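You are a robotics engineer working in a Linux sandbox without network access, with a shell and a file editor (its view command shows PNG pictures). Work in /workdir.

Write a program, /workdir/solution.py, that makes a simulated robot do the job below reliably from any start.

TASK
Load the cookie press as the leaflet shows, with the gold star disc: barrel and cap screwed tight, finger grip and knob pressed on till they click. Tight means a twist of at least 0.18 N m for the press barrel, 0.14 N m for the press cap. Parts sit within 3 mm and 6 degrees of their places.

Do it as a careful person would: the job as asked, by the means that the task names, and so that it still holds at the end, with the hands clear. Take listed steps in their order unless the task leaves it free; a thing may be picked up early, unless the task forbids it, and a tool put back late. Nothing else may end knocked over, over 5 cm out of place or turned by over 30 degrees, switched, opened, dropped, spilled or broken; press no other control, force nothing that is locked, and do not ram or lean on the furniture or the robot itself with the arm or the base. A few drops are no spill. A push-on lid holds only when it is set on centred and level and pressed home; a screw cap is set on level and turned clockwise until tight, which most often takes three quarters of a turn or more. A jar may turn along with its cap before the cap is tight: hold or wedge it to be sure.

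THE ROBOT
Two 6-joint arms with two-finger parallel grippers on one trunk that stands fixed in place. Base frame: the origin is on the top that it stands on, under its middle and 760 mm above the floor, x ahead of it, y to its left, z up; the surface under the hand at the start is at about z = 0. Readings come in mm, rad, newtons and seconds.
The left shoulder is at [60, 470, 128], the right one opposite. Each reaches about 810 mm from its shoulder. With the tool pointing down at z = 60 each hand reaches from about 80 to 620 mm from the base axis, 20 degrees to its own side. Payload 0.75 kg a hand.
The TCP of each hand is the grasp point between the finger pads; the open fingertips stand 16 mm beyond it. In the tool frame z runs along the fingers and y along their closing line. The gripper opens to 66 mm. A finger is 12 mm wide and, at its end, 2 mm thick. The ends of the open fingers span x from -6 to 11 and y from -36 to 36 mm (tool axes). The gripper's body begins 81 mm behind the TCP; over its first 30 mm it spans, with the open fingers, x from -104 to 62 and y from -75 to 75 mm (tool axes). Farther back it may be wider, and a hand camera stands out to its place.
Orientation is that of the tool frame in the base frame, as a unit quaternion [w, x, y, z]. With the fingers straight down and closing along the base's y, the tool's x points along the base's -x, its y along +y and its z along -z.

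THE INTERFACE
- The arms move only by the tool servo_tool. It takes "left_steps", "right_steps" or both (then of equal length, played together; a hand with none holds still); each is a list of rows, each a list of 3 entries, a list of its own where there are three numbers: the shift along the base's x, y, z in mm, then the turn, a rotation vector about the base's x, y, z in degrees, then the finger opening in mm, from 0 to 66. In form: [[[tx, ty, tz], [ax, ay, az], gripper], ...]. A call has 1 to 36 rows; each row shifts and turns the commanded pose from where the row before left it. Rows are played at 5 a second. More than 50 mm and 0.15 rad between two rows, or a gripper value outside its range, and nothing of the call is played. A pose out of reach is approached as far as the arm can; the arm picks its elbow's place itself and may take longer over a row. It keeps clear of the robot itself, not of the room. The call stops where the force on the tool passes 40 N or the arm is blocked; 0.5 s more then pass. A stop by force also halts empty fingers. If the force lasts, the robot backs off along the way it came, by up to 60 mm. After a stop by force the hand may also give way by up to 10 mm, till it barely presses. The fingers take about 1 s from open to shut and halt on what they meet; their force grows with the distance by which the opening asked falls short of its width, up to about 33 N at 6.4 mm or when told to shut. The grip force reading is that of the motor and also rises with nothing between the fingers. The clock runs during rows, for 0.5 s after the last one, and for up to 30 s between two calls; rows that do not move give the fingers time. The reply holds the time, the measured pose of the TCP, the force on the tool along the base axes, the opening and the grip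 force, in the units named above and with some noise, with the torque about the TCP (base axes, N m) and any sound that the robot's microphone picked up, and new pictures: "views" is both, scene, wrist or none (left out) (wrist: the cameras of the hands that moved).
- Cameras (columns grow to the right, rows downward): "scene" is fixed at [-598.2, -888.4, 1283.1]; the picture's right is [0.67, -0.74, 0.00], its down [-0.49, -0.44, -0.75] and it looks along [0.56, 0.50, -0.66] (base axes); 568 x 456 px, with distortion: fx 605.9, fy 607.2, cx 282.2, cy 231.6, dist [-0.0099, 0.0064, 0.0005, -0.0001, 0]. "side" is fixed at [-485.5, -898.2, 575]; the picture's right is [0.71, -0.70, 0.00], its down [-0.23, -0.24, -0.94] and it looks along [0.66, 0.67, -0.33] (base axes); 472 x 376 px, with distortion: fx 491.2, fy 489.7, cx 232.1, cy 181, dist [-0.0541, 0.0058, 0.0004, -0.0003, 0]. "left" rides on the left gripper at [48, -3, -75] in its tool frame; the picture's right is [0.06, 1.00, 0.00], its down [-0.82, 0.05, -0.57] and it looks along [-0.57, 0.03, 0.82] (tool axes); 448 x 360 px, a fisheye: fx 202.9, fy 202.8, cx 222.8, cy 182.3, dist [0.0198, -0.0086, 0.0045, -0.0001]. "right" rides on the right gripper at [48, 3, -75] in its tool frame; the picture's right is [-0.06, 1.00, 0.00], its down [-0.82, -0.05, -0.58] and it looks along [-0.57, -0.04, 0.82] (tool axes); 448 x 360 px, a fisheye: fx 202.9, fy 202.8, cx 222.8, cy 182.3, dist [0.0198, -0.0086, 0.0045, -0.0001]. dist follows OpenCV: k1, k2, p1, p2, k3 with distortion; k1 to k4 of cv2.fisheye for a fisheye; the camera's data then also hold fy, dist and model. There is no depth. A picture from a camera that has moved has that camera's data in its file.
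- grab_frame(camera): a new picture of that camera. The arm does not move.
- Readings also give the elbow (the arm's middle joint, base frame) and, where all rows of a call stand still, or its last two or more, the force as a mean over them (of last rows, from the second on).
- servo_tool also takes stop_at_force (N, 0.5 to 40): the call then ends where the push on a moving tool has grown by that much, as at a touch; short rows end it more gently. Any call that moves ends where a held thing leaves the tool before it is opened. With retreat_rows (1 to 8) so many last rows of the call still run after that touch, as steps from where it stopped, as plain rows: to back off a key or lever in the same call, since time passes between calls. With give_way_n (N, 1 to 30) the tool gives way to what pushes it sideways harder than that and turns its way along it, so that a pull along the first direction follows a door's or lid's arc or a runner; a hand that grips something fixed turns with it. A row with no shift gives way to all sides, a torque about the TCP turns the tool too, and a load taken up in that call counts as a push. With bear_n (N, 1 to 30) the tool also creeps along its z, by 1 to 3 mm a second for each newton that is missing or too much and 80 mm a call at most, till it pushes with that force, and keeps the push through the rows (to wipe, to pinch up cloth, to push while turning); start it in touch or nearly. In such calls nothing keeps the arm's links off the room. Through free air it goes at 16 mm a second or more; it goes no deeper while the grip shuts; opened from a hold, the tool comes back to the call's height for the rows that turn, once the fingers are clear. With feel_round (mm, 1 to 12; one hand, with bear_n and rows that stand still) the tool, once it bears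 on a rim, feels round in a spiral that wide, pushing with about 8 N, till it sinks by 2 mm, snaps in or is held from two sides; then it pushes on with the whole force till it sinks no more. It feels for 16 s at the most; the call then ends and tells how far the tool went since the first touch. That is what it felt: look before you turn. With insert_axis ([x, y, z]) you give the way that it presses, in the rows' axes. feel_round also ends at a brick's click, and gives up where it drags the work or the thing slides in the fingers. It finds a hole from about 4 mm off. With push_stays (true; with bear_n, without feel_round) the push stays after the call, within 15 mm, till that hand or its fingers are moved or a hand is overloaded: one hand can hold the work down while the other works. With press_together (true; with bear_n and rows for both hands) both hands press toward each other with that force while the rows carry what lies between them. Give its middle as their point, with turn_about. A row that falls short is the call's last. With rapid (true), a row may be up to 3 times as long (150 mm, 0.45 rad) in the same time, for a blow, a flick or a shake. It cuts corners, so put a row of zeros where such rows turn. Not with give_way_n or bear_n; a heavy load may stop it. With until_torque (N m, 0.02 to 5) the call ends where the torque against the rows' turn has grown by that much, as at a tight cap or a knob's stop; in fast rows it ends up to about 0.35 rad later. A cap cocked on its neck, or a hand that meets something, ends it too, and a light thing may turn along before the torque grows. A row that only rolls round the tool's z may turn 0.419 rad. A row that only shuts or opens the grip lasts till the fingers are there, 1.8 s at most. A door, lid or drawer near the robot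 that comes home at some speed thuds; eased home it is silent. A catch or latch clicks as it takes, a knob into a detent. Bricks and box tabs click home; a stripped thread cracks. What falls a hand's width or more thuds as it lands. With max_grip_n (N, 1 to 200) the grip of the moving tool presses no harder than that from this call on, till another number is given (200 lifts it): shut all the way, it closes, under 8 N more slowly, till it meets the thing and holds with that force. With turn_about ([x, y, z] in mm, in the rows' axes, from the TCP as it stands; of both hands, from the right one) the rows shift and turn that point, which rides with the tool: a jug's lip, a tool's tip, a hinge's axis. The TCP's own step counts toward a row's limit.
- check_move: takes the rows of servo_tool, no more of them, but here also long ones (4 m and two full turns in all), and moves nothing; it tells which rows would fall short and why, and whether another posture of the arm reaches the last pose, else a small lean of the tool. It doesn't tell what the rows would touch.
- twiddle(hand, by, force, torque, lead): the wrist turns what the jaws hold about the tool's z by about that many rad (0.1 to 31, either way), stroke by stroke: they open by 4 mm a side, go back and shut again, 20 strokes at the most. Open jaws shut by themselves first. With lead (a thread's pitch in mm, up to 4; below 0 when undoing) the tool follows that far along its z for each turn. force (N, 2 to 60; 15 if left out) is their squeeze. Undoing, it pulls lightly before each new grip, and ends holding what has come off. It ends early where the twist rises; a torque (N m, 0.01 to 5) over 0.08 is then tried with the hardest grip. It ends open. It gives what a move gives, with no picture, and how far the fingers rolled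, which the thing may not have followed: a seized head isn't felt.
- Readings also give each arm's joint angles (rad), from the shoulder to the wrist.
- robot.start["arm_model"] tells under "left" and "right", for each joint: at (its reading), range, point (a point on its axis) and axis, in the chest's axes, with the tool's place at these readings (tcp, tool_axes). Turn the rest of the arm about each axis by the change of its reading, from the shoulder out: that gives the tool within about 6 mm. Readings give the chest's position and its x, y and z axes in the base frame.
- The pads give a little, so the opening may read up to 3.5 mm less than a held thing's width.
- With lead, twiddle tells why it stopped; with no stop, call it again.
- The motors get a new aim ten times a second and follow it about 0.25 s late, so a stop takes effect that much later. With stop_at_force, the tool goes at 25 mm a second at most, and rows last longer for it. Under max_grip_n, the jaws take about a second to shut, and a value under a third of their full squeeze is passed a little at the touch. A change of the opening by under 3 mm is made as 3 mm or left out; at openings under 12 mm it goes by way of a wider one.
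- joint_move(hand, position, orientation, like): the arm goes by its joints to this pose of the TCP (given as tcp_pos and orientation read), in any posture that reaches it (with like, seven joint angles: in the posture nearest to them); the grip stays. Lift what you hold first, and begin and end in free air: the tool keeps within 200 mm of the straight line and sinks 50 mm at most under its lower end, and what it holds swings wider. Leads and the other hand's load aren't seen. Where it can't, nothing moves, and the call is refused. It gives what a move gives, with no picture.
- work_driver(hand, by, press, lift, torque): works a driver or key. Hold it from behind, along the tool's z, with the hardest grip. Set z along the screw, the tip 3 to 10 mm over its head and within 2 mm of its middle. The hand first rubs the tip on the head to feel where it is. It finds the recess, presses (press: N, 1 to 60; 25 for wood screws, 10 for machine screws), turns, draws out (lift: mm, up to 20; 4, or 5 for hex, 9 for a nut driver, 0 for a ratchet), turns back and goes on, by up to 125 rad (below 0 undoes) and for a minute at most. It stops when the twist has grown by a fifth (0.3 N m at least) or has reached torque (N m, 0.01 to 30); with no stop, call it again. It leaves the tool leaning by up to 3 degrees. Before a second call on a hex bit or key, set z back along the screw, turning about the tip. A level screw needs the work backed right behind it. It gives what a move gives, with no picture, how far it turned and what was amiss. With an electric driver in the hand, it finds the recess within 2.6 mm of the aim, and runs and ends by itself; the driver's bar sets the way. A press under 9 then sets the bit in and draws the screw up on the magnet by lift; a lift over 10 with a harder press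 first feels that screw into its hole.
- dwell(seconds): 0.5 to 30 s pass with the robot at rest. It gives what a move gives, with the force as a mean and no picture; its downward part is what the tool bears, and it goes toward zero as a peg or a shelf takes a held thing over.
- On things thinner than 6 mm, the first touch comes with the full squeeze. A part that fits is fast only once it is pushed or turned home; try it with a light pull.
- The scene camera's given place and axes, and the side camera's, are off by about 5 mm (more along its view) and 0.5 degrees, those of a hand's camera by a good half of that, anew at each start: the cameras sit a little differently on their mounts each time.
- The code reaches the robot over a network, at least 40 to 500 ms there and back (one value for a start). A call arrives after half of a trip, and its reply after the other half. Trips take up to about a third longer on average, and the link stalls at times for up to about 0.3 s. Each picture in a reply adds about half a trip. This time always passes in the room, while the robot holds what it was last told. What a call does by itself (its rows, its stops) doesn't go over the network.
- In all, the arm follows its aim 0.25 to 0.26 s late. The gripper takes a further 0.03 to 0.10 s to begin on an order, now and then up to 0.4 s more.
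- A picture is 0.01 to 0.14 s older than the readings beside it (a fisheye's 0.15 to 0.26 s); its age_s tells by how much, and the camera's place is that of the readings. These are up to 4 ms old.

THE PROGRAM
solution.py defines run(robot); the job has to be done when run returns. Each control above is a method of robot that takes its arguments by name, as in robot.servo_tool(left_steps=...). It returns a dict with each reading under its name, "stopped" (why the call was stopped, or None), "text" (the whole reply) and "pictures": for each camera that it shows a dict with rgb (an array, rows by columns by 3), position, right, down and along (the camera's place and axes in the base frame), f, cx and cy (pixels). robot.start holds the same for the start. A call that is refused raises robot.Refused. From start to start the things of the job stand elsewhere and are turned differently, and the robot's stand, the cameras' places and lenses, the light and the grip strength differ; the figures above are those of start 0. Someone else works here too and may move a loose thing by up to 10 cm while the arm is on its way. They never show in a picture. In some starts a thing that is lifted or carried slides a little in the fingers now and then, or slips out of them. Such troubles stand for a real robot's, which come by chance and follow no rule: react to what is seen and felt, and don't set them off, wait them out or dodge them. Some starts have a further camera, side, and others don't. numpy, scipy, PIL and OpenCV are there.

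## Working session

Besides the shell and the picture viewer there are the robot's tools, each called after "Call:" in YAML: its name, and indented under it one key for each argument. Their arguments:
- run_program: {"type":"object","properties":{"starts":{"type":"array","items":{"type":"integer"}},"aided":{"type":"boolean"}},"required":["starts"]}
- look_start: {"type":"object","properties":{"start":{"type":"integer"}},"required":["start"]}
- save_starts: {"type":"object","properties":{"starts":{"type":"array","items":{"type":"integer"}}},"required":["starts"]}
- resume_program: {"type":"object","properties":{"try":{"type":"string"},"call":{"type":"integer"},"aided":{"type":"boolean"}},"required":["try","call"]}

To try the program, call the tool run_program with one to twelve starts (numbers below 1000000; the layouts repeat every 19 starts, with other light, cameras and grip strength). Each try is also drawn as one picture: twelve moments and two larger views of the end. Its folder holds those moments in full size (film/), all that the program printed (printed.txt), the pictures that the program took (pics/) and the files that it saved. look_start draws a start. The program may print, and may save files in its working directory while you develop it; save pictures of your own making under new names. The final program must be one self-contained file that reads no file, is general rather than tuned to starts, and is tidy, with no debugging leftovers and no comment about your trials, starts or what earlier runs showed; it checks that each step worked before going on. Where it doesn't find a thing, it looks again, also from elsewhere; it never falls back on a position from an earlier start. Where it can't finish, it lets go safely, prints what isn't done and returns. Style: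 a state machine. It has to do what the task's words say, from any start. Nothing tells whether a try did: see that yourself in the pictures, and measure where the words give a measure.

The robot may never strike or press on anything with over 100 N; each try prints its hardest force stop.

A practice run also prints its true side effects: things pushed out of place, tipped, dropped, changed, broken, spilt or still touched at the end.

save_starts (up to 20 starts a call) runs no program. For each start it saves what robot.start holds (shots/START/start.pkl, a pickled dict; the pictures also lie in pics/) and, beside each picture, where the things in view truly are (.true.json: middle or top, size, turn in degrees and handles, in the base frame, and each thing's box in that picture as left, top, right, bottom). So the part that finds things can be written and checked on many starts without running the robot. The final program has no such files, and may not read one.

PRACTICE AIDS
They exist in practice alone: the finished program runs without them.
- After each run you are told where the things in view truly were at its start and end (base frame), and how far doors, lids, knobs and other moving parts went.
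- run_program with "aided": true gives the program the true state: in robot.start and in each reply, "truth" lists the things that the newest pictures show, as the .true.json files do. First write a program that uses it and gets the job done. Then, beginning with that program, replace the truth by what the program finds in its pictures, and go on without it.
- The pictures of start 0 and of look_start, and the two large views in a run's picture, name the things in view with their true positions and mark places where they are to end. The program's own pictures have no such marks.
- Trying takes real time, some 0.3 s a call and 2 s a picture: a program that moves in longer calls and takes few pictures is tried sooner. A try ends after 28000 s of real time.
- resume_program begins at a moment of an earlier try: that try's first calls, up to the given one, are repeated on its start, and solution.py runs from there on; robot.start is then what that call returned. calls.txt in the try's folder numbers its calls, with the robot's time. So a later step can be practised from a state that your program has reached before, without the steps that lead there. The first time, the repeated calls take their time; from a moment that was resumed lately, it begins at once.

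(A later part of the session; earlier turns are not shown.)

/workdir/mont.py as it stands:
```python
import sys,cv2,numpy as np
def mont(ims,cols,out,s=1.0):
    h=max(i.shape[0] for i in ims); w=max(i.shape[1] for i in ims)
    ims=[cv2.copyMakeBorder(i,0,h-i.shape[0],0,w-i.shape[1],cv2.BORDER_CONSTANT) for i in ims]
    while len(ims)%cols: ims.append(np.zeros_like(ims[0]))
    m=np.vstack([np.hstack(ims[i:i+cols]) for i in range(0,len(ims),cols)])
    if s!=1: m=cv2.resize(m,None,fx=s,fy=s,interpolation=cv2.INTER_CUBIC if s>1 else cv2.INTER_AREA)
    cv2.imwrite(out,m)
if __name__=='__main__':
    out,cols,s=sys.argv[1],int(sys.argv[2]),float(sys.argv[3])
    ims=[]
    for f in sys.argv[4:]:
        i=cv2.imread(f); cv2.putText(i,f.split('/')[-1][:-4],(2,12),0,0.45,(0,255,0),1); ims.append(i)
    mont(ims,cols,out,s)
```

View /workdir/runs/033_start166/film.png

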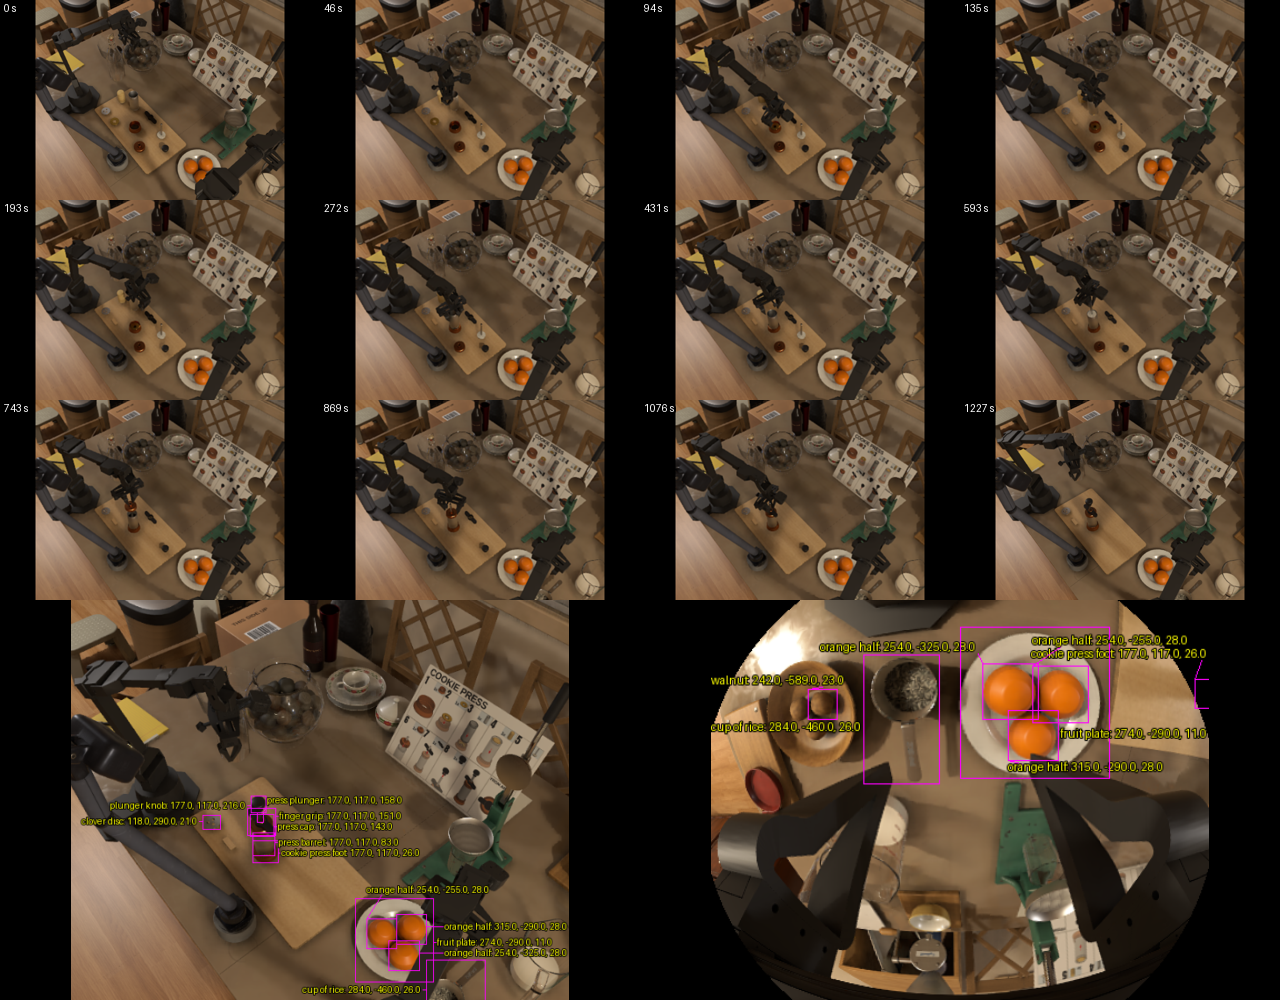

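```bash
cd /workdir; python3 - <<'E'
import cv2,numpy as np
ims=[]
for n in (95,97,98,101,168,169):
    im=cv2.imread(f'runs/033_start166/pics/{n:03d}_left.png'); cv2.putText(im,str(n),(4,20),0,.7,(0,255,255),2); ims.append(im)
cv2.imwrite('dev/m166.png',np.vstack([np.hstack(ims[:3]),np.hstack(ims[3:])]))
E
cat src/e_world.py
```

```text
# ---------------------------------------------------------------- things and where they are

# Colours as ranges of lightness, redness and yellowness over the board's own.
COPPER = [((-1.2, 0.19, -0.45), (0.6, 0.5, -0.14))]
GOLD = [((-0.9, -0.08, 0.23), (0.8, 0.2, 0.5))]
SILVER = [((-0.5, -0.3, -0.16), (0.9, -0.06, -0.04))]
STEEL = [((-1.5, -0.3, -0.1), (0.7, -0.09, 0.02))]
PALE = [((-0.5, -0.1, 0.08), (0.7, 0.05, 0.19))]
WHITE = [((0.0, -0.22, -0.02), (0.7, -0.11, 0.06))]
BLACK = [((-2.0, -0.15, -0.16), (-1.05, 0.02, 0.02))]
SLATE = [((-1.5, -0.22, -0.1), (-0.6, -0.08, 0.02))] + BLACK

# Ways for a part to rest: its tilts in degrees, points on it that show its colour, and points round it that don't.
Rest = namedtuple("Rest", "tilts inside outside")


def standing(inside, outside, tilts=(0,)):
    return Rest(tilts, rings(*inside), rings(*outside))


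def lying(tilts, radius, bottom, top):
    inside = [(0, y * radius, z) for y in (-0.5, 0, 0.5) for z in np.linspace(bottom + 3, top - 3, 6)]
    beside = [(0, y * (radius + 9), z) for y in (-1, 1) for z in np.linspace(bottom, top, 4)]
    beyond = [(0, y * radius, z) for y in (-0.6, 0.6) for z in (bottom - 10, top + 10)]
    return Rest(tilts, np.array(inside), np.array(beside + beyond))


def bars(aside, height):
    return np.array([(x, y, height) for x in (-40, -30, -20, 20, 30, 40) for y in (-aside, aside)], float)


def spread(sideways, upward=0.0, lean=0.0, twist=0.0):
    return np.array([sideways, sideways, upward, lean * DEG, lean * DEG, twist * DEG])


class Thing:
    """A rigid thing whose pose is estimated relative to its carrier: the room, a hand or another thing."""

    def __init__(self, belief, name, shape, contrast, colour=None, *rests):
        self.belief, self.name, self.shape, self.colour, self.rests = belief, name, shape, colour, rests
        self.contrast = np.array(contrast)
        self.block = belief.add(np.zeros(6))
        self.carrier = self.base = self.lost_at = None

    def put(self, where, sigma, carrier=None):
        """Start the estimate afresh."""
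        self.carrier = carrier
        self.belief.fade(self.block, 0.0, np.zeros(6))
        self.base = self.base_for(where)
        self.loosen(sigma)

    def base_for(self, where):
        relative = where if self.carrier is None else inverse(self.carrier.pose) @ where
        return relative @ inverse(offset(self.belief.mean[self.block]))

    def loosen(self, sigma):
        """Allow for shifts along and turns about the base's axes; a held thing turns about the pinch."""
        pivot = apply(self.carrier.pose, PINCH) if isinstance(self.carrier, Arm) else self.place
        motions = np.linalg.solve(twists(self.place, self.pose[:3, :3]), twists(pivot)) * sigma
        self.belief.cov[self.block, self.block] += motions @ motions.T

    def lose(self):
        """Forget the pose. A place where a lost thing merely seemed to be is no clue to where it is."""
        if self.lost_at is None or self.carrier is not None:
            self.lost_at = self.place
        self.carrier = self.base = None

    @property
    def root(self):
        return self.carrier.root if isinstance(self.carrier, Thing) else self

    @property
    def known(self):
        return self.root.base is not None

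    @property
    def relative(self):
        return self.base @ offset(self.belief.mean[self.block])

    @property
    def pose(self):
        return self.relative if self.carrier is None else self.carrier.pose @ self.relative

    @property
    def place(self):
        return self.pose[:3, 3]

    @property
    def top(self):
        return apply(self.pose, self.shape.corners)[:, 2].max()

    def at(self, height):
        return apply(self.pose, UP * height)

    def sensitivity(self):
        result = np.zeros((6, len(self.belief.mean))) if self.carrier is None else self.carrier.sensitivity()
        where = self.pose
        result[:, self.block] = twists(where[:3, 3], where[:3, :3] @ turn(-self.belief.mean[self.block][3:]))
        return result


class Match:
    """The edges that a picture shows near one outline, as a measurement of its pose from the camera."""
    EDGE_NOISE = 0.7

    def __init__(self, picture, outline, sensitivity, cov, contrast, widest, reach, depth_doubt=0.0):
        points, eye = outline[:, :3], picture.camera[:3, 3]
        pixels, normals = picture.trace(outline)
        middle = points.mean(0)
        self.sensitivity = np.linalg.solve(twists(middle), sensitivity)
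        scale = picture.focal[0] / np.linalg.norm(points - eye, axis=1)

        def planes(moved):
            at = pixels + normals * moved[:, None]
            plane = unit(np.cross(picture.rays(at + normals[:, ::-1] * [-1, 1]), picture.rays(at))) * scale[:, None]
            return np.c_[plane, np.cross(points - middle, plane)], np.sum(plane * (points - eye), 1)

        rows = planes(np.zeros(len(points)))[0]
        doubt = 3 * np.percentile(np.sqrt(np.sum(rows @ (self.sensitivity @ cov @ self.sensitivity.T) * rows, 1)), 80)
        slide, self.reach = min(widest, doubt), float(np.clip(doubt, 1.5, reach))
        moved, strength = picture.find_edges(pixels, normals, slide if slide > self.reach else 0, self.reach, contrast)
        self.rows, self.misfit = planes(moved)
        self.strength, self.clarity = np.tanh(strength / 0.2), outline[:, 9]
        size = np.linalg.norm(points - middle, axis=1).mean()
        sight, pixel = unit(middle - eye), 1 / np.median(scale)
        self.floor = np.diag([(0.05 + 0.2 * pixel) ** 2] * 3 + [(0.25 * pixel / size) ** 2] * 3)
        depth_doubt += 0.2 * pixel / size * np.linalg.norm(middle - eye)
        self.floor[:3, :3] += np.outer(sight, sight) * depth_doubt ** 2

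    def residual(self, step):
        return self.misfit + self.rows @ (self.sensitivity @ step)

    def evidence(self, step, scale):
        """Information matrix and gradient over the belief, with stray edges weighted down."""
        weights = self.strength * np.sqrt(self.clarity) / (1 + (self.residual(step) / scale) ** 2)
        weights /= self.EDGE_NOISE ** 2
        information = self.rows.T @ (self.rows * weights[:, None])
        damping = self.sensitivity.T @ np.linalg.inv(np.eye(6) + information @ self.floor)
        return damping @ information @ self.sensitivity, damping @ (self.rows.T @ (weights * self.misfit))

    def agreement(self, step):
        return np.average((self.strength > 0.3) & (abs(self.residual(step)) < 0.9), weights=self.clarity)


def best_step(matches, cov, expected):
    """The change of the unknowns that suits the matches best, and the factor by which their covariance shrinks."""
    step, gain = 0 * expected, np.eye(len(cov))
    for scale in (4.0, 2.0, 1.0, 0.5, 0.35, 0.35) if matches else ():
        information, gradient = map(sum, zip(*(match.evidence(step, scale * match.reach) for match in matches)))
        gain = np.linalg.inv(np.eye(len(cov)) + cov @ information)
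        step = gain @ (expected - cov @ gradient)
    return step, gain


class World:
    """The board and the parts, and the looks that keep track of them."""
    FEWEST_POINTS = 10
    AGREED = 0.45
    HELD_DEPTH_DOUBT = 2.0                             # a held part is always seen alike, so errors don't average out
    PASSES = ((18, 4), (4, 3), (0, 2), (0, 1.5))       # how far an outline may slide, and each point snap, in pixels

    def __init__(self, arms, belief):
        self.arms, self.belief = arms, belief
        self.board = Thing(belief, "board", BOARD, (1, 1, 1))
        self.parts = [
            Thing(belief, "foot", FOOT, (0.6, 2, 1.5), COPPER, standing([(27, 20)], [(42, 8), (9, 8)])),
            Thing(belief, "star disc", DISC, (0.5, 1, 2), GOLD, standing([(19, 2)], [(31, 0)])),
            Thing(belief, "other disc", DISC, (0.5, 2, 1), SILVER, standing([(19, 2)], [(31, 0)])),
            Thing(belief, "barrel", BARREL, (1, 2, 1.5), STEEL, standing([(21, 115)], [(31, 115), (31, 0)]),
                  lying((90,), 25, 0, 115)),
            Thing(belief, "dough", DOUGH, (1, 1.5, 2.5), PALE, standing([(13, 78), (10, 15)], [(29, 76), (29, 2)]),
                  lying((90,), 21, 0, 78)),
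            Thing(belief, "plunger", PLUNGER, (1, 2, 1), WHITE, standing([(16, 8)], [(30, 4)]),
                  lying((100,), 22, 0, 8)),
            Thing(belief, "cap", CAP, (0.6, 2, 1.5), COPPER,
                  standing([(23, 15), (13, 16)], [(38, 8)], (0, 143, 180)), lying((90,), 29, 0, 15)),
            Thing(belief, "finger grip", GRIP, (1, 1, 0.5), BLACK, Rest((0, 180), bars(4, 9), bars(19, 8))),
            Thing(belief, "knob", KNOB, (1, 1, 0.5), SLATE, standing([(11, 23)], [(24, 23)], (0, 180)),
                  lying((68, 100), 17, 10, 31)),
        ]
        (self.foot, self.star, self.clover, self.barrel, self.dough, self.plunger, self.cap, self.grip,
         self.knob) = self.parts
        self.disc_stands = []

    @property
    def known_parts(self):
        return [part for part in self.parts if part.known]

    @property
    def press(self):
        """The foot and all that has been put on it."""
        return [part for part in self.parts if part.root is self.foot]

    @property
    def press_top(self):
        return max(part.top for part in self.press)

    def hidden(self, outline, picture, owner):
        """Which points of an outline a part or the other arm hides from the camera."""
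        points, eye = outline[:, :3], picture.camera[:3, 3]
        result = np.zeros(len(points), bool)
        for part in self.known_parts:
            to_part, shape = inverse(part.pose), part.shape
            starts = apply(to_part, points + 0.3 * outline[:, 6:9] * (part is owner))
            rays = unit(apply(to_part, eye) - starts)
            middle, size = UP * shape.height / 2, np.hypot(shape.radius, shape.height / 2)
            nearest = np.sum((middle - starts) * rays, 1)
            close = np.linalg.norm(starts + rays * nearest[:, None] - middle, axis=1) < size
            steps = np.maximum(nearest[close, None] + np.arange(-size, size, 1.0), 1.0)
            result[close] |= shape.contains(starts[close, None] + rays[close, None] * steps[..., None]).any(1)
        for other in self.arms:
            if other is not picture.arm:
                spheres = other.spheres(other.angles, other.width)
                rays, length = unit(points - eye), np.linalg.norm(points - eye, axis=1)
                depth = np.clip(rays @ (spheres[:, :3] - eye).T, 0, length[:, None] - 3)
                gap = np.linalg.norm(eye + rays[:, None] * depth[..., None] - spheres[:, :3], axis=2)
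                result |= (gap < spheres[:, 3] + 1).any(1)
        return result

    def outline(self, thing, picture):
        """The stretches of a thing's outline that the picture should show, in the base frame."""
        where, arm = thing.pose, picture.arm
        eye = apply(inverse(where), picture.camera[:3, 3])
        step = 10.0 if thing is self.board else np.clip(np.linalg.norm(eye - UP * thing.shape.height / 2) / 60, 1.5, 4)
        rows = placed(where, thing.shape.outline(eye, step))
        rows = rows[~self.hidden(rows, picture, thing)]
        if thing is arm.held is self.dough:
            squash = np.diag([1, min(1, (arm.width + 0.5) / (2 * DOUGH.radius)), 1, 1])
            rows = placed(arm.pose @ squash @ inverse(arm.pose), rows)
        return rows[picture.shows(picture.project(rows[:, :3]))]

    def outline_if(self, part, where, picture):
        base, part.base = part.base, part.base_for(where)
        outline = self.outline(part, picture)
        part.base = base
        return outline

    def support(self, part, where, pictures):
        """How much of the part's outline the pictures show if it is there."""
        shown, expected = 0.0, 0.0
        for picture in pictures:
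            outline = self.outline_if(part, where, picture)
            if len(outline) >= self.FEWEST_POINTS:
                strength = picture.find_edges(*picture.trace(outline), 2, 1.2, part.contrast)[1]
                shown += np.tanh(strength / 0.15) @ outline[:, 9] ** 2
                expected += np.sum(outline[:, 9] ** 2)
        return shown / max(expected, 2 * self.FEWEST_POINTS)

    def track_slide(self, picture):
        """Follow a held part that has slid down between the fingers."""
        arm, part = picture.arm, picture.arm.held
        spare = part.top - apply(arm.pose, FINGERTIP)[:, 2].min()
        places = [shifted(part.pose, -UP * slide) for slide in np.arange(0, max(spare, 0) + 3, 1.5)]
        support = [self.support(part, where, [picture]) for where in places]
        if max(support) > support[0] + 0.12:
            part.put(places[np.argmax(support)], spread(1.5, 1.5, 3, 3), arm)

    def matches(self, picture, things, widest, reach):
        picture.locate()
        arm, own, cov = picture.arm, picture.arm.camera_sensitivity(), self.belief.cov
        result = {}
        for thing in things:
            outline = self.outline(thing, picture)
            if len(outline) >= self.FEWEST_POINTS:
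                result[thing] = Match(picture, outline, thing.sensitivity() - own, cov, thing.contrast, widest, reach,
                                      self.HELD_DEPTH_DOUBT * (thing is arm.held))
        for side in (-1, 1) if arm.held is None and arm.width > 25 else ():
            outline = placed(arm.pose, finger_outline(side, arm.width))
            result[side] = Match(picture, outline, arm.sensitivity() - own, cov, [0.6, 0, 0], widest, reach)
        return result

    def fit(self, picture, things, passes, start=None):
        """Iterated Kalman update. Returns the new covariance and how well each outline agrees."""
        belief = self.belief
        prior = belief.mean.copy()
        belief.mean = prior if start is None else start
        for widest, reach in passes:
            matches = self.matches(picture, things, widest, reach)
            step, gain = best_step(matches.values(), belief.cov, prior - belief.mean)
            belief.mean = belief.mean + step
        cov = gain @ belief.cov
        return (cov + cov.T) / 2, {thing: match.agreement(step) for thing, match in matches.items()}

    def absorb(self, picture):
        """Learn from a picture, leaving out what isn't where it should be. Returns the agreement of each thing."""
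        if picture.arm.held is not None:
            self.track_slide(picture)
        things, prior = [self.board] + self.known_parts, self.belief.mean.copy()
        cov, agreement = self.fit(picture, things, self.PASSES)
        doubtful = [part for part in self.parts if agreement.get(part, 1.0) < self.AGREED]
        if doubtful:
            self.belief.mean = prior
            cov, again = self.fit(picture, [thing for thing in things if thing not in doubtful], self.PASSES)
            agreement.update(again)
        self.belief.cov = cov
        for part in doubtful:
            if part.carrier is None or part is picture.arm.held:
                sigma = spread(6, twist=8) if part.carrier is None else spread(3, 4, 5)
                agreement[part] = self.refit(picture, part, sigma, agreement[part])
        picture.locate()
        return agreement

    def refit(self, picture, part, sigma, agreement):
        """Try whether a part fits clearly better a little way off. Returns its agreement."""
        belief = self.belief
        before = belief.mean.copy(), belief.cov.copy()
        part.loosen(sigma)
        belief.cov, again = self.fit(picture, [part], self.PASSES)
        if again.get(part, 0.0) > max(0.5, agreement + 0.15):
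            return again[part]
        belief.mean, belief.cov = before
        return agreement
```

View /workdir/dev/m166.png

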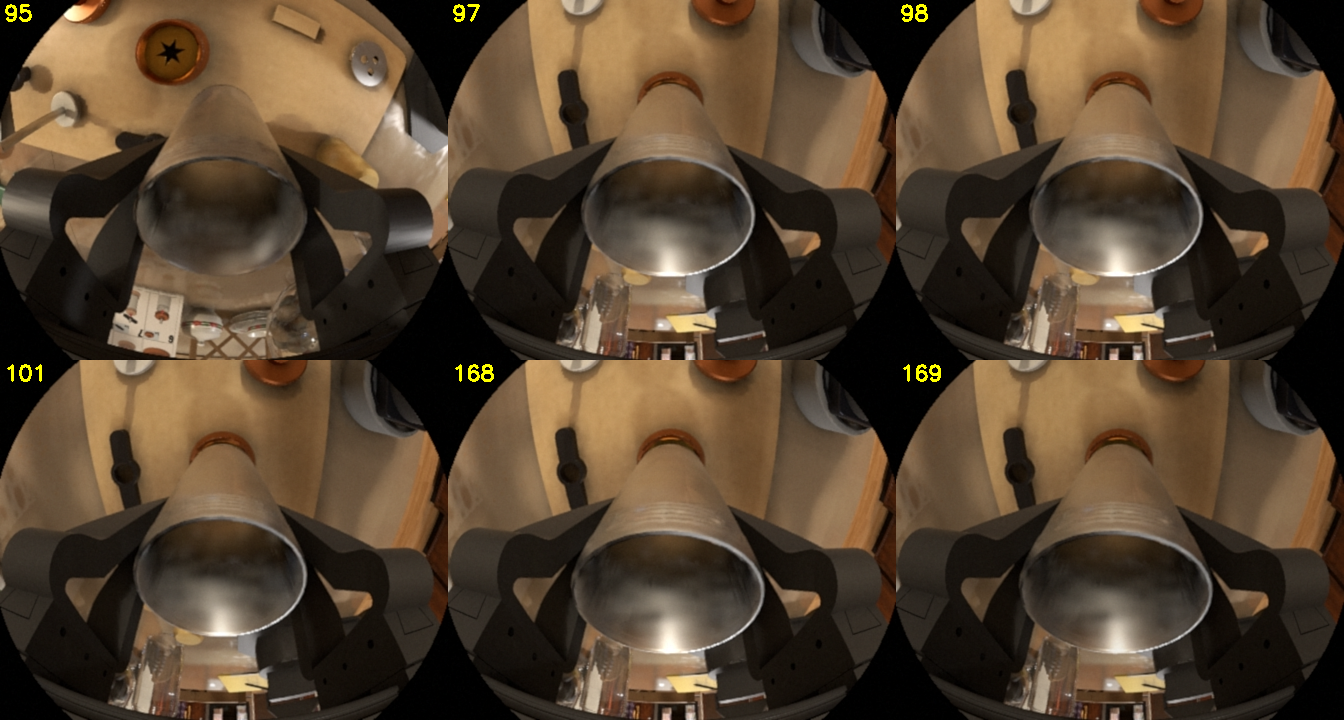

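```bash
cd /workdir; cat src/d_arm.py
```

```text
# ---------------------------------------------------------------- arms

class Arm:
    """One arm: its kinematics with the errors that the pictures reveal, and its soft, sticky joints."""
    JOINTS = [0, 1, 3, 4, 5, 6]
    STIFFNESS = np.array([70.0, 240.0, 280.0, 65.0, 70.0, 10.0])           # N m / rad
    SLACK = np.array([2.2, 9.5, 4.5, 2.2, 2.2, 2.0]) / 1000                 # half of each joint's dead band
    FINEST_STEP = np.array([0.5, 1.5, 1.5, 1.0, 1.0, 4.0]) / 1000
    TURN_COST = np.array([0, 12, 8, 0, 0, 0])
    DRIFT = np.r_[[0.5] * 3, [0.1 * DEG] * 3]                               # what the error model leaves out

    def __init__(self, link, side, belief):
        self.link, self.side, self.belief = link, side, belief
        start = link.reading
        model, chest = start["arm_model"][side], np.asarray(start["chest position"], float)
        self.rest = np.array(model["at"])[self.JOINTS]
        self.limits = np.array(model["range"])[self.JOINTS]
        self.points = np.array(model["point"])[self.JOINTS] + chest
        self.axes = unit(np.array(model["axis"])[self.JOINTS])
        self.tool = pose(model["tcp"] + chest, squared_up(np.array(model["tool_axes"]).T))
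        self.shoulder = self.points[1]
        camera = start["pictures"][side]
        camera_axes = squared_up(np.array([camera["right"], camera["down"], camera["along"]]).T)
        self.mount = inverse(self.read_pose()) @ pose(camera["position"], camera_axes)
        self.joint_error = belief.add([2.3 * DEG] * 6)
        self.sag = belief.add([0.001, 0.002, 0.003, 0.004, 0.007, 0.001])
        self.base_error = belief.add([4, 4, 4, 0.4 * DEG, 0.4 * DEG, 0])
        self.drift = belief.add(self.DRIFT)
        self.mount_error = belief.add([3.0] * 3 + [0.35 * DEG] * 3)
        self.angles = self.read_angles()
        self.aim = self.solve(pose(self.reading("tcp_pos"), tool_axes(0)), self.angles, self.chain)
        self.way, self.droop = np.zeros(6), self.aim - self.angles
        self.opening = 66.0
        self.held, self.anchored = None, False

    # -- readings

    def reading(self, name):
        return self.link.reading[f"{self.side}_{name}"]

    @property
    def width(self):
        return self.reading("gripper_width")

    @property
    def push(self):
        """The upward force on the tool, the joints' friction included."""
        return self.reading("ft_force")[2]

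    @property
    def twist(self):
        """The torque against a clockwise turn of the tool."""
        return self.reading("wrist_torque")[2]

    def picture(self):
        return Picture(self.link.robot.grab_frame(camera=self.side)["pictures"][self.side], self)

    def read_pose(self):
        return pose(self.reading("tcp_pos"), Rotation.from_quat(np.roll(self.reading("orientation"), -1)).as_matrix())

    def read_angles(self):
        """The joint readings, sharpened by the steadier reading of the tool."""
        angles = np.array(self.reading("joint angles"))[self.JOINTS]
        trust = np.r_[[1 / 0.1] * 3, [1 / 0.0007] * 3]
        rows = np.vstack([self.jacobian(angles) * trust[:, None], np.eye(6) / 0.0008])
        misfit = np.r_[difference(self.read_pose(), self.chain(angles)[0]) * trust, np.zeros(6)]
        return angles + np.linalg.lstsq(rows, misfit, rcond=None)[0]

    def update(self):
        angles = self.read_angles()
        gone = abs(angles - self.angles) @ [1, 1, 1, 0.5, 0.5, 0.2]
        self.belief.fade(self.drift, np.exp(-gone / 0.8), self.DRIFT)
        self.angles = angles

    # -- kinematics

    def chain(self, angles):
        """Pose of the tool, and place and axis of each joint, as the robot itself reckons them."""
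        frame, points, axes = np.eye(4), [], []
        for point, axis, angle in zip(self.points, self.axes, angles - self.rest):
            points.append(apply(frame, point))
            axes.append(frame[:3, :3] @ axis)
            frame = frame @ turned_about(point, axis * angle)
        return frame @ self.tool, np.array(points), np.array(axes)

    def jacobian(self, angles):
        tool, points, axes = self.chain(angles)
        return np.vstack([np.cross(axes, tool[:3, 3] - points).T, axes.T])

    def weight_torques(self, angles):
        tool, points, axes = self.chain(angles)
        masses = [(points[1:3].mean(0), 1), (points[[2, 4]].mean(0), 2), (apply(tool, [-10, 0, -130]), 5)]
        return sum(np.sum(np.cross(place - points, -0.0078 * UP) * axes, 1) * (np.arange(6) <= last)
                   for place, last in masses)

    def true_chain(self, angles):
        mean = self.belief.mean
        tool, points, axes = self.chain(angles + mean[self.joint_error] + mean[self.sag] * self.weight_torques(angles))
        base = pose(self.shoulder) @ offset(mean[self.base_error]) @ pose(-self.shoulder)
        return base @ tool @ offset(mean[self.drift]), apply(base, points), axes @ base[:3, :3].T

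    @property
    def pose(self):
        return self.true_chain(self.angles)[0]

    def sensitivity(self):
        """How the tool moves with each unknown of the belief."""
        tool, points, axes = self.true_chain(self.angles)
        result = np.zeros((6, len(self.belief.mean)))
        result[:, self.joint_error] = np.vstack([np.cross(points, axes).T, axes.T])
        result[:, self.sag] = result[:, self.joint_error] * self.weight_torques(self.angles)
        result[:, self.base_error] = twists(self.shoulder)
        result[:, self.drift] = twists(tool[:3, 3], tool[:3, :3])
        return result

    @property
    def camera(self):
        return self.pose @ self.mount @ offset(self.belief.mean[self.mount_error])

    def camera_sensitivity(self):
        camera, result = self.camera, self.sensitivity()
        result[:, self.mount_error] = twists(camera[:3, 3], camera[:3, :3])
        return result

    def solve(self, goal, angles, model=None):
        """Joint readings that bring the tool to the goal, or None."""
        for _ in range(25):
            tool, points, axes = (model or self.true_chain)(angles)
            error = difference(goal, tool)
            if abs(error[:3]).max() < 0.02 and abs(error[3:]).max() < 1e-4:
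                return angles
            step = np.linalg.solve(np.vstack([np.cross(axes, tool[:3, 3] - points).T, axes.T]), error)
            angles = angles + step / max(1, abs(step).max() / 0.5)
        return None

    def reach(self, goal, angles):
        """Joint readings near the given ones that bring the tool to the goal."""
        angles = self.solve(goal, angles)
        if angles is None:
            raise Trouble(f"the {self.side} hand can't reach its goal")
        return angles

    def posture(self, goal):
        """A comfortable posture for the goal, off the joints' ends and the wrist's singularity, or None."""
        wrist = apply(goal, [0, 0, -200]) - self.shoulder
        if np.linalg.norm(wrist) > 615:
            return None
        swing = wrapped(heading(wrist) - heading(self.points[4] - self.shoulder)) * np.sign(self.axes[0, 2])
        seed = np.array([self.rest[0] + swing, 0.1, 1.5, 0.0, 1.2, 0.0])
        tool, _, axes = self.chain(seed)
        seed[5] = difference(goal, tool)[3:] @ axes[5]
        angles = self.solve(goal, seed)
        if angles is None:
            return None
        angles[5] = wrapped(angles[5])
        inside = np.all(angles > self.limits[:, 0] + 0.12) and np.all(angles < self.limits[:, 1] - 0.12)
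        return angles if inside and angles[2] > 0.4 and angles[4] > 0.25 and abs(angles[3]) < 2.1 else None

    def spheres(self, angles, width):
        """Spheres that stand for the hand and the forearm."""
        tool, points, _ = self.true_chain(angles)
        hand = hand_spheres(width)
        forearm = np.linspace(points[4], points[2], 8)[1:]
        return np.vstack([np.c_[apply(tool, hand[:, :3]), hand[:, 3]], np.c_[forearm, np.full(len(forearm), 38)]])

    # -- motion

    def play(self, aims, rests=1, **options):
        """Run the joints' aim through the given values."""
        rows = []
        for aim in aims:
            step = difference(self.chain(aim)[0], self.chain(self.aim)[0])
            pieces = int(max(np.linalg.norm(step[:3]) / 48, np.linalg.norm(step[3:]) / 0.145)) + 1
            rows += [[(step[:3] / pieces).tolist(), (step[3:] / pieces / DEG).tolist(), self.opening]] * pieces
            self.aim = aim
        rows += [[[0, 0, 0], [0, 0, 0], self.opening]] * rests
        for first in range(0, len(rows), 36):
            stopped = self.link.servo(**{f"{self.side}_steps": rows[first:first + 36]}, **options)
            if stopped:
                self.aim, self.way = self.angles + self.droop, np.zeros(6)
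                kind = Knock if "force" in stopped or "blocked" in stopped else Trouble
                raise kind(f"the {self.side} arm {stopped}")

    def follow(self, path):
        """Take the joints through a path of readings, crossing a joint's dead band where it turns round."""
        reached, aims = self.angles, []
        for angles in path:
            self.way = np.where(abs(angles - reached) > self.FINEST_STEP, np.sign(angles - reached), self.way)
            reached = np.where(self.way * (angles - reached) > 0, angles, reached)
            aims.append(reached + self.droop + self.way * self.SLACK)
        self.play(aims)

    def line(self, start, end, shares):
        """Joint readings along a straight line of the TCP, the tool turning as the joints have it."""
        first, last = (self.true_chain(angles)[0][:3, 3] for angles in (start, end))
        for share in shares:
            between = start + share * (end - start)
            exact = self.solve(pose(first + share * (last - first), self.true_chain(between)[0][:3, :3]), between)
            yield between if exact is None else exact

    def swing(self, end, speed=150.0):
        """Go straight to a posture, easing in and out."""
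        length = np.linalg.norm(difference(self.true_chain(end)[0], self.pose)[:3])
        count = int(1.5 * max(5 * length / speed, abs(end - self.angles).max() / 0.13)) + 2
        self.follow(list(self.line(self.angles, end, (1 - np.cos(np.pi * np.arange(1, count + 1) / count)) / 2)))
        self.weigh()

    def glide(self, goal, speed=150.0):
        self.swing(self.reach(goal, self.angles), speed)

    def weigh(self):
        """Note how far the joints hang behind their aim in free air."""
        self.droop = self.aim - self.way * self.SLACK - self.angles

    def creep(self, goal, point):
        """A small step toward the goal that is exact sideways at a point of the tool.

        The shoulder and the elbow have wide dead bands, so they turn round only where that pays.
        """
        tool, points, axes = self.true_chain(self.angles)
        weight = 1 / np.array([0.15, 0.15, 0.4, 0.4 * DEG, 0.4 * DEG, 1.0 * DEG])
        rows = np.vstack([np.cross(axes, apply(tool, point) - points).T, axes.T]) * weight[:, None]
        error = difference(goal @ pose(point), tool @ pose(point)) * [0.8, 0.8, 1, 1, 1, 1]
        rows, wanted = np.vstack([rows, np.eye(6) / 0.02]), np.r_[error * weight, np.zeros(6)]
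        steps = [np.linalg.lstsq(rows * [1, shoulder, elbow, 1, 1, 1], wanted, rcond=None)[0].round(6)
                 for shoulder in (0, 1) for elbow in (0, 1)]
        step = min(steps, key=lambda step: np.sum((rows @ step - wanted) ** 2) + (step * self.way < 0) @ self.TURN_COST)
        way = np.where(step == 0, self.way, np.sign(step))
        aim = self.aim + step + (way - self.way) * self.SLACK * [0.5, 1, 1, 0.5, 0.5, 0.5]
        self.way = way
        self.play([aim])

    def lean_on(self, goals, point, force):
        """Go through the goals while a point of the tool pushes straight down with so many newtons."""
        aims, reached = [], self.angles
        for goal in goals:
            angles = self.reach(goal, reached)
            tool, points, axes = self.true_chain(angles)
            bend = np.cross(axes, apply(tool, point) - points) @ (-UP * force / 1000) / self.STIFFNESS
            wanted = angles + bend - (aims[-1] if aims else self.aim) + self.droop + self.way * self.SLACK
            self.way = np.where(abs(wanted) > self.FINEST_STEP, np.sign(wanted), self.way)
            aims.append(angles + bend + self.droop + self.way * self.SLACK)
            reached = angles
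        self.play(aims)

    def miss(self, goal, point):
        return apply(goal, point) - apply(self.pose, point)

    def grip(self, opening, force=None):
        self.opening = float(opening)
        self.play([], rests=3, **({} if force is None else {"max_grip_n": force}))


class Link:
    """The robot's controls; keeps the newest readings and the sounds heard."""

    def __init__(self, robot):
        self.robot, self.reading, self.arms, self.heard = robot, robot.start, [], ""

    def servo(self, **arguments):
        """Play rows. Returns why they ended short of their goal, if they did."""
        try:
            self.reading = self.robot.servo_tool(**arguments)
        except self.robot.Refused as refusal:
            raise Trouble(f"a move was refused: {refusal}") from refusal
        self.heard += " " + str(self.reading.get("heard", ""))
        for arm in self.arms:
            arm.update()
        return self.reading["stopped"] or ("fell short" if "out of reach" in self.reading["text"] else None)
```

```bash
cd /workdir; cat src/f_search.py; cat runs/031_start129/printed.txt | cut -c1-110 | tail -24; cat runs/031_start117/printed.txt | cut -c1-110 | tail -22
```

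```text
# ---------------------------------------------------------------- finding things

def search_board(picture):
    """Rough pose of the board, its x to the left: the rectangle whose inside is richer in colour than its outside."""
    cell, half = 5.0, 60
    xs, ys = np.arange(-100, 600, cell), np.arange(-550, 600, cell)
    pixels = picture.project(np.stack(np.broadcast_arrays(xs[:, None], ys, BOARD_TOP), -1))
    richness = picture.sample(pixels, picture.colour) @ np.float32([0.15, 2.5, 1.0])
    seen = picture.shows(pixels).astype(np.float32)
    around = cv2.GaussianBlur(richness * seen, (0, 0), 8) / (cv2.GaussianBlur(seen, (0, 0), 8) + 1e-3)
    contrast = np.tanh((richness - around) / 0.06) * seen
    grid = np.stack(np.meshgrid(*[np.arange(-half, half + 1) * cell] * 2, indexing="ij"), -1)
    best = (-np.inf, None)
    for yaw in np.arange(0, 180, 3) * DEG:
        depth = (BOARD_HALF - abs(grid @ turn(UP * yaw)[:2, :2])).min(-1)
        kernel = (depth / 14 * np.exp(-0.5 * (depth / 14) ** 2)).astype(np.float32)
        score = cv2.filter2D(contrast, -1, kernel, borderType=cv2.BORDER_CONSTANT)
        row, column = np.unravel_index(score.argmax(), score.shape)
        if score.max() > best[0]:
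            best = (score.max(), pose([xs[row], ys[column], 0], turn(UP * yaw)))
    return best[1]


def best_draw(outlines, sensitivity, cov, count):
    """The draw of the unknowns whose motion lays the outlines, one for each picture, best on the edges."""
    best, random = np.zeros(len(cov)), np.random.default_rng(0)
    for scale, blur in ((1.1, 3.0), (0.35, 2.5), (0.12, 1.5)):
        draws = best + scale * random.multivariate_normal(0 * best, cov, count, method="eigh", check_valid="ignore")
        motions, scores = (draws @ sensitivity.T)[:, None], np.zeros(count)
        for picture, outline in outlines.items():
            if len(outline):
                points, normals = outline[:, :3], picture.trace(outline)[1]
                smooth = cv2.GaussianBlur(picture.colour * np.float32([0.5, 2, 1.5]), (0, 0), blur)
                pixels = picture.project(points + motions[..., :3] + np.cross(motions[..., 3:], points))
                slope = sum(picture.sample(pixels, cv2.Sobel(smooth, -1, 1 - i, i)) * normals[:, i, None]
                            for i in (0, 1))
                scores += np.sum(np.tanh(np.linalg.norm(slope, axis=-1) * blur / 0.8) * picture.shows(pixels), 1)
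        best = draws[scores.argmax()]
    return best


def anchor(world, picture):
    """Tie an arm's first picture to the board, if the board's edges confirm it."""
    belief, board, arm = world.belief, world.board, picture.arm
    before = belief.mean.copy(), belief.cov.copy(), board.base
    belief.cov, _ = world.fit(picture, [], ((26, 5), (6, 4), (0, 3), (0, 1.5)))
    picture.locate()
    things = [board] + world.known_parts
    if board.known:
        outline = np.vstack([world.outline(thing, picture)[::3] for thing in things])
        start = belief.mean + best_draw({picture: outline}, board.sensitivity() - arm.camera_sensitivity(),
                                        belief.cov, 5000)
        passes = ((8, 4), (0, 3), (0, 2), (0, 1.5))
    else:
        board.put(search_board(picture), spread(40, twist=8))
        start, passes = None, [(0, reach) for reach in (12, 9, 6, 4, 3, 2, 1.5)]
    belief.cov, agreement = world.fit(picture, things, passes, start)
    arm.anchored = agreement.get(board, 0) > 0.55
    if not arm.anchored:
        belief.mean, belief.cov, board.base = before
    picture.locate()


Offer = namedtuple("Offer", "score part where")


class Search:
    """Looks for parts on and around the board, in several pictures at once."""
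    SOFTNESS = np.array([0.15, 0.025, 0.025])
    DISC_STAND = 8.0
    LEAST_SCORE = 0.43
    AREA = BOARD_HALF + 90                             # farther out, the hand would meet other things

    def __init__(self, world, pictures, around=UP, farthest=np.inf):
        self.world, self.pictures = world, pictures
        flat = np.stack(np.meshgrid(*[np.arange(-half, half, 4.0) for half in self.AREA]), -1).reshape(-1, 2)
        self.on_board = np.all(abs(flat) < BOARD_HALF, axis=1)
        self.ground = apply(world.board.pose, np.c_[flat, BOARD_TOP * self.on_board])
        self.in_range = apart(self.ground, around) < farthest
        self.masks = [picture.clear_of(world.known_parts) for picture in pictures]
        self.colours, board = [], 0.0
        for picture in pictures:
            pixels = picture.project(self.ground[self.on_board])
            if picture.shows(pixels).sum() > 500:
                board = np.median(picture.sample(pixels[picture.shows(pixels)], picture.colour), 0)
            self.colours.append(picture.colour - board)

    def likeness(self, part):
        """For each picture, how much each pixel is of the part's colour."""
        misfits = [[np.square((image - np.clip(image, *ends)) / self.SOFTNESS).sum(-1) for ends in part.colour]
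                   for image in self.colours]
        return np.exp(-0.5 * np.min(misfits, axis=1)).astype(np.float32)

    def mean(self, images, places, probes):
        """The mean of the images over the probes round each place, as far as they are in view."""
        total, count = 0.0, 0.0
        for picture, image, mask in zip(self.pictures, images, self.masks):
            pixels = picture.project(places[:, None] + probes)
            shown = picture.sample(pixels, mask)
            total, count = total + (picture.sample(pixels, image) * shown).sum(1), count + shown.sum(1)
        return total / np.maximum(count, 1.3 * len(probes))

    def patches(self, part, rest, tilt_angle, likeness):
        """The poses, for one way to rest, at which the part's colour shows best."""
        axes, heart = turn([0, tilt_angle, 0]), rest.inside.mean(0)
        height = ((heart - part.shape.corners) @ axes[2]).max() + self.DISC_STAND * (part.shape is DISC)
        places = self.ground[self.on_board if part.lost_at is None else self.in_range] + UP * height
        nearby = [cv2.dilate(image, np.ones((31, 31))) for image in likeness]
        places = places[self.mean(nearby, places, np.zeros((1, 3))) > 0.4]
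        if not len(places):
            return
        symmetric = part.shape is not GRIP and abs(axes[2, 2]) > 0.99
        turns = [turn(UP * yaw * DEG) @ axes for yaw in range(0, 1 if symmetric else 360, 10)]
        scores = np.array([self.mean(likeness, places, (rest.inside - heart) @ axes.T) *
                           (1 - self.mean(likeness, places, (rest.outside - heart) @ axes.T)) for axes in turns])
        for _ in range(10 if symmetric else 20):
            way, spot = np.unravel_index(scores.argmax(), scores.shape)
            if scores[way, spot] < 0.15:
                return
            yield scores[way, spot], pose(places[spot], turns[way]) @ pose(-heart)
            akin = abs(wrapped(np.arange(len(turns)) - way, 36)) < 4
            scores[np.ix_(akin, np.linalg.norm(places - places[spot], axis=1) < 25)] = 0

    def settled(self, part, where, heart):
        """The pose nearby, at the same height and tilt, at which the part's outline lies on the pictures' edges."""
        cov = np.diag(spread(4, twist=8) ** 2)
        outlines = {picture: self.world.outline_if(part, where, picture) for picture in self.pictures}
        move = turned_about(heart, best_draw(outlines, twists(heart), 1.5 * cov, 200)[3:])
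        for widest, reach in ((7, 3), (3, 2.5), (0, 2), (0, 1.5)):
            matches = [Match(picture, placed(move, outline), twists(heart), cov, part.contrast, widest, reach)
                       for picture, outline in outlines.items() if len(outline) >= World.FEWEST_POINTS]
            step = best_step(matches, cov, np.zeros(6))[0]
            move = shifted(turned_about(heart, step[3:]), step[:3]) @ move
        return move @ where

    def offers(self, part):
        """Poses that the part may have, scored by colour and outline. Only a lost part may have fallen over."""
        likeness = self.likeness(part)
        for rest in part.rests:
            for degrees in rest.tilts:
                if degrees and part.lost_at is None:
                    continue
                for colour, where in self.patches(part, rest, degrees * DEG, likeness):
                    for _ in range(2):
                        where = self.settled(part, where, apply(where, rest.inside.mean(0)))
                        support = self.world.support(part, where, self.pictures)
                        if not 0.4 < support < 0.85:
                            break
                    strayed = 0 if part.lost_at is None else apart(where[:3, 3], part.lost_at)
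                    chance = (1 - degrees / 1500) * (1 - 0.2 * min(strayed / 300, 1) ** 2)
                    yield Offer(chance * np.sqrt(colour) * support, part, where)

    def find(self, wanted):
        """Give each wanted part the best pose that no other part explains."""
        for score, part, where in sorted((o for part in wanted for o in self.offers(part)), key=lambda o: -o.score):
            middle = apply(where, UP * part.shape.height / 2)
            taken = any(apart(middle, other.at(other.shape.height / 2)) < 28 for other in self.world.known_parts)
            if score < self.LEAST_SCORE or part.known or taken:
                continue
            if part.shape in (BARREL, DOUGH) and tilt(where) > 1 and (part.lost_at - middle) @ where[:3, 2] > 0:
                where = turned_about(middle, UP * np.pi) @ where       # it fell away from where its lower end was
            astray = part.shape is DISC and part.lost_at is not None    # it may be off its stand, or lean on it
            part.put(where, spread(5, 5, 10) if astray else spread(4, 0.1, 0.05, 5))
            if part.shape is DISC and not astray:
                self.world.disc_stands.append(part.place)


def take_stock(world, pictures):
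    """Search for the loose parts that the pictures don't confirm. Returns which those were."""
    for part in world.known_parts:
        if part.carrier is None and world.support(part, part.pose, pictures) < World.AGREED:
            part.lose()
    unconfirmed = [part for part in world.parts if part.base is None]
    if unconfirmed:
        Search(world, pictures).find(unconfirmed)
    return unconfirmed


272 INJECT plunger [299 -41 117]
275 Setback: the plunger fell out of the fingers.
362 INJECT cap [173 -5 177]
365 Setback: the cap fell out of the fingers.
516 Setback: the finger grip isn't where it was.
548 INJECT finger grip [347 131 243]
551 Setback: the finger grip fell out of the fingers.
665 INJECT knob [242 -70 162]
668 Setback: the knob fell out of the fingers.
683 Setback: the knob isn't where it seemed to be.
700 Setback: the knob isn't where it seemed to be.
721 Setback: the knob isn't where it was.
738 Setback: the knob isn't where it seemed to be.
752 Setback: the knob isn't where it seemed to be.
766 Setback: the knob isn't where it seemed to be.
780 Setback: the knob isn't where it seemed to be.
794 Setback: the knob isn't where it seemed to be.
808 Setback: the knob isn't where it seemed to be.
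822 Setback: the knob isn't where it seemed to be.
836 Setback: the knob isn't where it seemed to be.
855 Setback: the knob isn't where it was.
869 Setback: the knob isn't where it seemed to be.
873 Not done: the knob isn't fitted.
75 INJECT barrel [256 165 54]
78 Setback: the barrel fell out of the fingers.
234 INJECT dough [222 246 114]
237 Setback: the dough fell out of the fingers.
554 INJECT finger grip [255 44 247]
557 Setback: the finger grip fell out of the fingers.
577 Setback: the left hand finds no free way.
809 INJECT knob [231 -127 188]
812 Setback: the knob fell out of the fingers.
830 Setback: the knob is out of reach.
844 Setback: the knob isn't where it seemed to be.
860 Setback: the knob isn't where it seemed to be.
877 Setback: the knob is out of reach.
891 Setback: the knob isn't where it seemed to be.
907 Setback: the knob isn't where it seemed to be.
925 Setback: the knob is out of reach.
938 Setback: the knob isn't where it seemed to be.
953 Setback: the knob isn't where it seemed to be.
968 Setback: the knob isn't where it seemed to be.
983 Setback: the knob isn't where it seemed to be.
998 Setback: the knob isn't where it seemed to be.
1003 Not done: the knob isn't fitted.
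```

```bash
cd /workdir/dev; grep -l "bygap" *.py; for f in $(grep -l "from by" *.py | tail -2); do echo "--- $f"; cat $f | cut -c1-260; done; sed -n '/def load_ck/,$p' lib.py | head -30
```

```text
by.py
t45.py
--- t45.py
import t32,pickle
from by import *
LAY=pickle.load(open('lay.pkl','rb')); t32.truth=lambda s: LAY[s]
out=[]
for seed in range(int(sys.argv[1]),600,2):
    R=np.random.default_rng(seed); J,T=t32.job_of(seed%19)
    if len(T)<10: continue
    key=['dough','barrel','knob'][seed//2%3]; p=getattr(J.world,key); P=J.planner
    while J.step.part is not p: J.seat(J.step.seat,spread(0)); J.steps.pop(0)
    home=p.place
    for _ in range(500):
        a=R.uniform(0,6.3); spot=home+R.uniform(20,220)*np.array([np.cos(a),np.sin(a),0])
        o=(abs(apply(inverse(J.world.board.pose),spot)[:2])-BOARD_HALF).max(); spot[2]=12*(o<0)
        A=turn(UP*R.uniform(0,6.3))@turn([0,(68 if key=='knob' else 90)*DEG,0]); p.put(pose(spot-underside(p.shape,pose(axes=A)),A),spread(0))
        sk=skin(p.shape,p.pose)
        if P.clearance(sk,[p])>0 and (-40<o<-8 or 18<o<90) and apart(spot,0)>75 and bygap(J.world,sk)[0]>0: break
    opts=[]
    for arm in J.link.arms:
        for hold in J.step.balances:
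            for side in (-1,1):
                for lean in range(-50,61,10):
                    G=pinching(p.at(hold.height),tool_axes(heading(p.pose[:3,2]*side),lean*DEG)); rise=p.top+35-p.at(hold.height)[2]
                    c=P.cost(arm,G,rise,[p],hold.opening)
                    if c<np.inf:
                        q=[arm.posture(G),arm.posture(shifted(G,UP*rise))]; sp=np.vstack([arm.spheres(x,hold.opening) for x in q])
                        loc=np.c_[apply(inverse(J.world.board.pose)@G,hand_spheres(66)[:,:3]),hand_spheres(66)[:,3]]
                        opts.append(dict(arm=arm.side,side=side,lean=lean,cost=c,over=P.overhang(G),gap=bygap(J.world,sp),loc=loc,q=q))
    out.append(dict(seed=seed,key=key,at=apply(inverse(J.world.board.pose),spot),o=o,opts=opts))
pickle.dump(out,open('mc%s.pkl'%sys.argv[1],'wb'))
--- t47.py
from by import *
J,st,T=load_ck('030_start146','213_PICK'); P=J.planner; p=J.step.part; arm=J.left; hold=J.step.balances[0]
print(arm.limits.T, arm.points, fmt(apply(inverse(J.world.board.pose),[315+5,466-4,0]),0), fmt(apply(inverse(J.world.board.pose),p.at(50)),0))
for side in (-1,1):
    for lean in range(-50,61,10):
        G=pinching(p.at(hold.height),tool_axes(heading(p.pose[:3,2]*side),lean*DEG)); rise=p.top+35-p.at(hold.height)[2]
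        c=P.cost(arm,G,rise,[p],hold.opening)
        if c<np.inf:
            q=[arm.posture(G),arm.posture(shifted(G,UP*rise))]; sp=np.vstack([arm.spheres(x,hold.opening) for x in q])
            print(side,lean,'cost %.0f over %.0f gap %.0f'%(c,P.overhang(G),(apart(sp[:,:3],np.array([320,462,0]))-43-sp[:,3]).min()),fmt(q[0],2),fmt(q[1],2),'base %.0f'%(apart(sp[:-7,:3],arm.points[0])-sp[:-7,3])[sp[:-7,2]<200].min())
print()
def selfgap(q):
    tool,pts,_=arm.chain(np.array(q)); h=hand_spheres(66); sp=np.c_[apply(tool,h[:,:3]),h[:,3]]
    up=np.c_[np.linspace(pts[1],pts[2],16),np.zeros(16)]; d=np.linalg.norm(sp[:,None,:3]-up[:,:3],axis=2)-sp[:,3:]
    i,j=np.unravel_index(d.argmin(),d.shape); return '%.0f (hand %s up %d) wrist %.0f'%(d.min(),h[i],j,d[-2:].min())
for q in ([1.194,-0.66,2.803,-0.777,1.307,2.053],[1.182,-0.679,2.803,-0.761,1.302,2.012],[1.166,-0.628,2.787,-0.737,1.314,2.035]): print('fail',selfgap(q))
for side,lean in ((-1,-40),(-1,-30),(-1,-20),(-1,-10),(1,20),(1,30),(1,40)):
    G=pinching(p.at(hold.height),tool_axes(heading(p.pose[:3,2]*side),lean*DEG)); rise=p.top+35-p.at(hold.height)[2]
    print(side,lean,selfgap(arm.posture(G)),selfgap(arm.posture(shifted(G,UP*rise))))
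import glob
best=[]
for f in glob.glob('/workdir/runs/0[23][0-9]_*/log.pkl')[::1]:
    if not any(x in f for x in ('024_','022_','023_','030_start14[46]','030_start146')): continue
    for i,(n,k,r) in enumerate(pickle.load(open(f,'rb'))):
        if n=='servo_tool':
            q=np.array(r['left_joint angles'])[Arm.JOINTS]
            if q[2]>2.55: best.append((float(selfgap(q).split()[0]),f[14:27],i,"body" in r['text'],fmt(q,2)))
for b in sorted(best)[:16]: print(b)
def load_ck(run, name):
    u=_U(open(f'/workdir/runs/{run}/ck/{name}.pkl','rb')); u.robot=None; return u.load()
def first_call(run):
    s=open(f'/workdir/runs/{run}/solution.py').read().rsplit('RESUME = ',1)[1].strip()
    return 0 if s=='None' else int(s.split('/')[1].split('_')[0])
def rgb_of(log,i): return list(log[i][2]['pictures'].values())[0]['rgb']
def looks(pat):
    for f in sorted(glob.glob(f'/workdir/runs/{pat}/looks.pkl')):
        for L in pickle.load(open(f,'rb')): L['run']=f.split('/')[-2]; yield L
SH=dict(foot=FOOT,star=DISC,clover=DISC,barrel=BARREL,dough=DOUGH,plunger=PLUNGER,cap=CAP,grip=GRIP,knob=KNOB)
class FakeArm:
    held=None
    def __init__(s,L): s.camera=L['camera']; s.pose=L['tool']; s.width=L['width']
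def pic_of(L):
    p=Picture(L['data'],FakeArm(L)); p.rgb=L['data']['rgb']; return p
def world_of(L,keys=None):
    w=World([],Belief())
    for k,P in L['poses'].items():
        if keys is None or k in keys: getattr(w,k).base=P
    return w
KEY={'foot':'foot','star disc':'star','other disc':'clover','barrel':'barrel','dough':'dough','plunger':'plunger','cap':'cap','finger grip':'grip','knob':'knob'}
```

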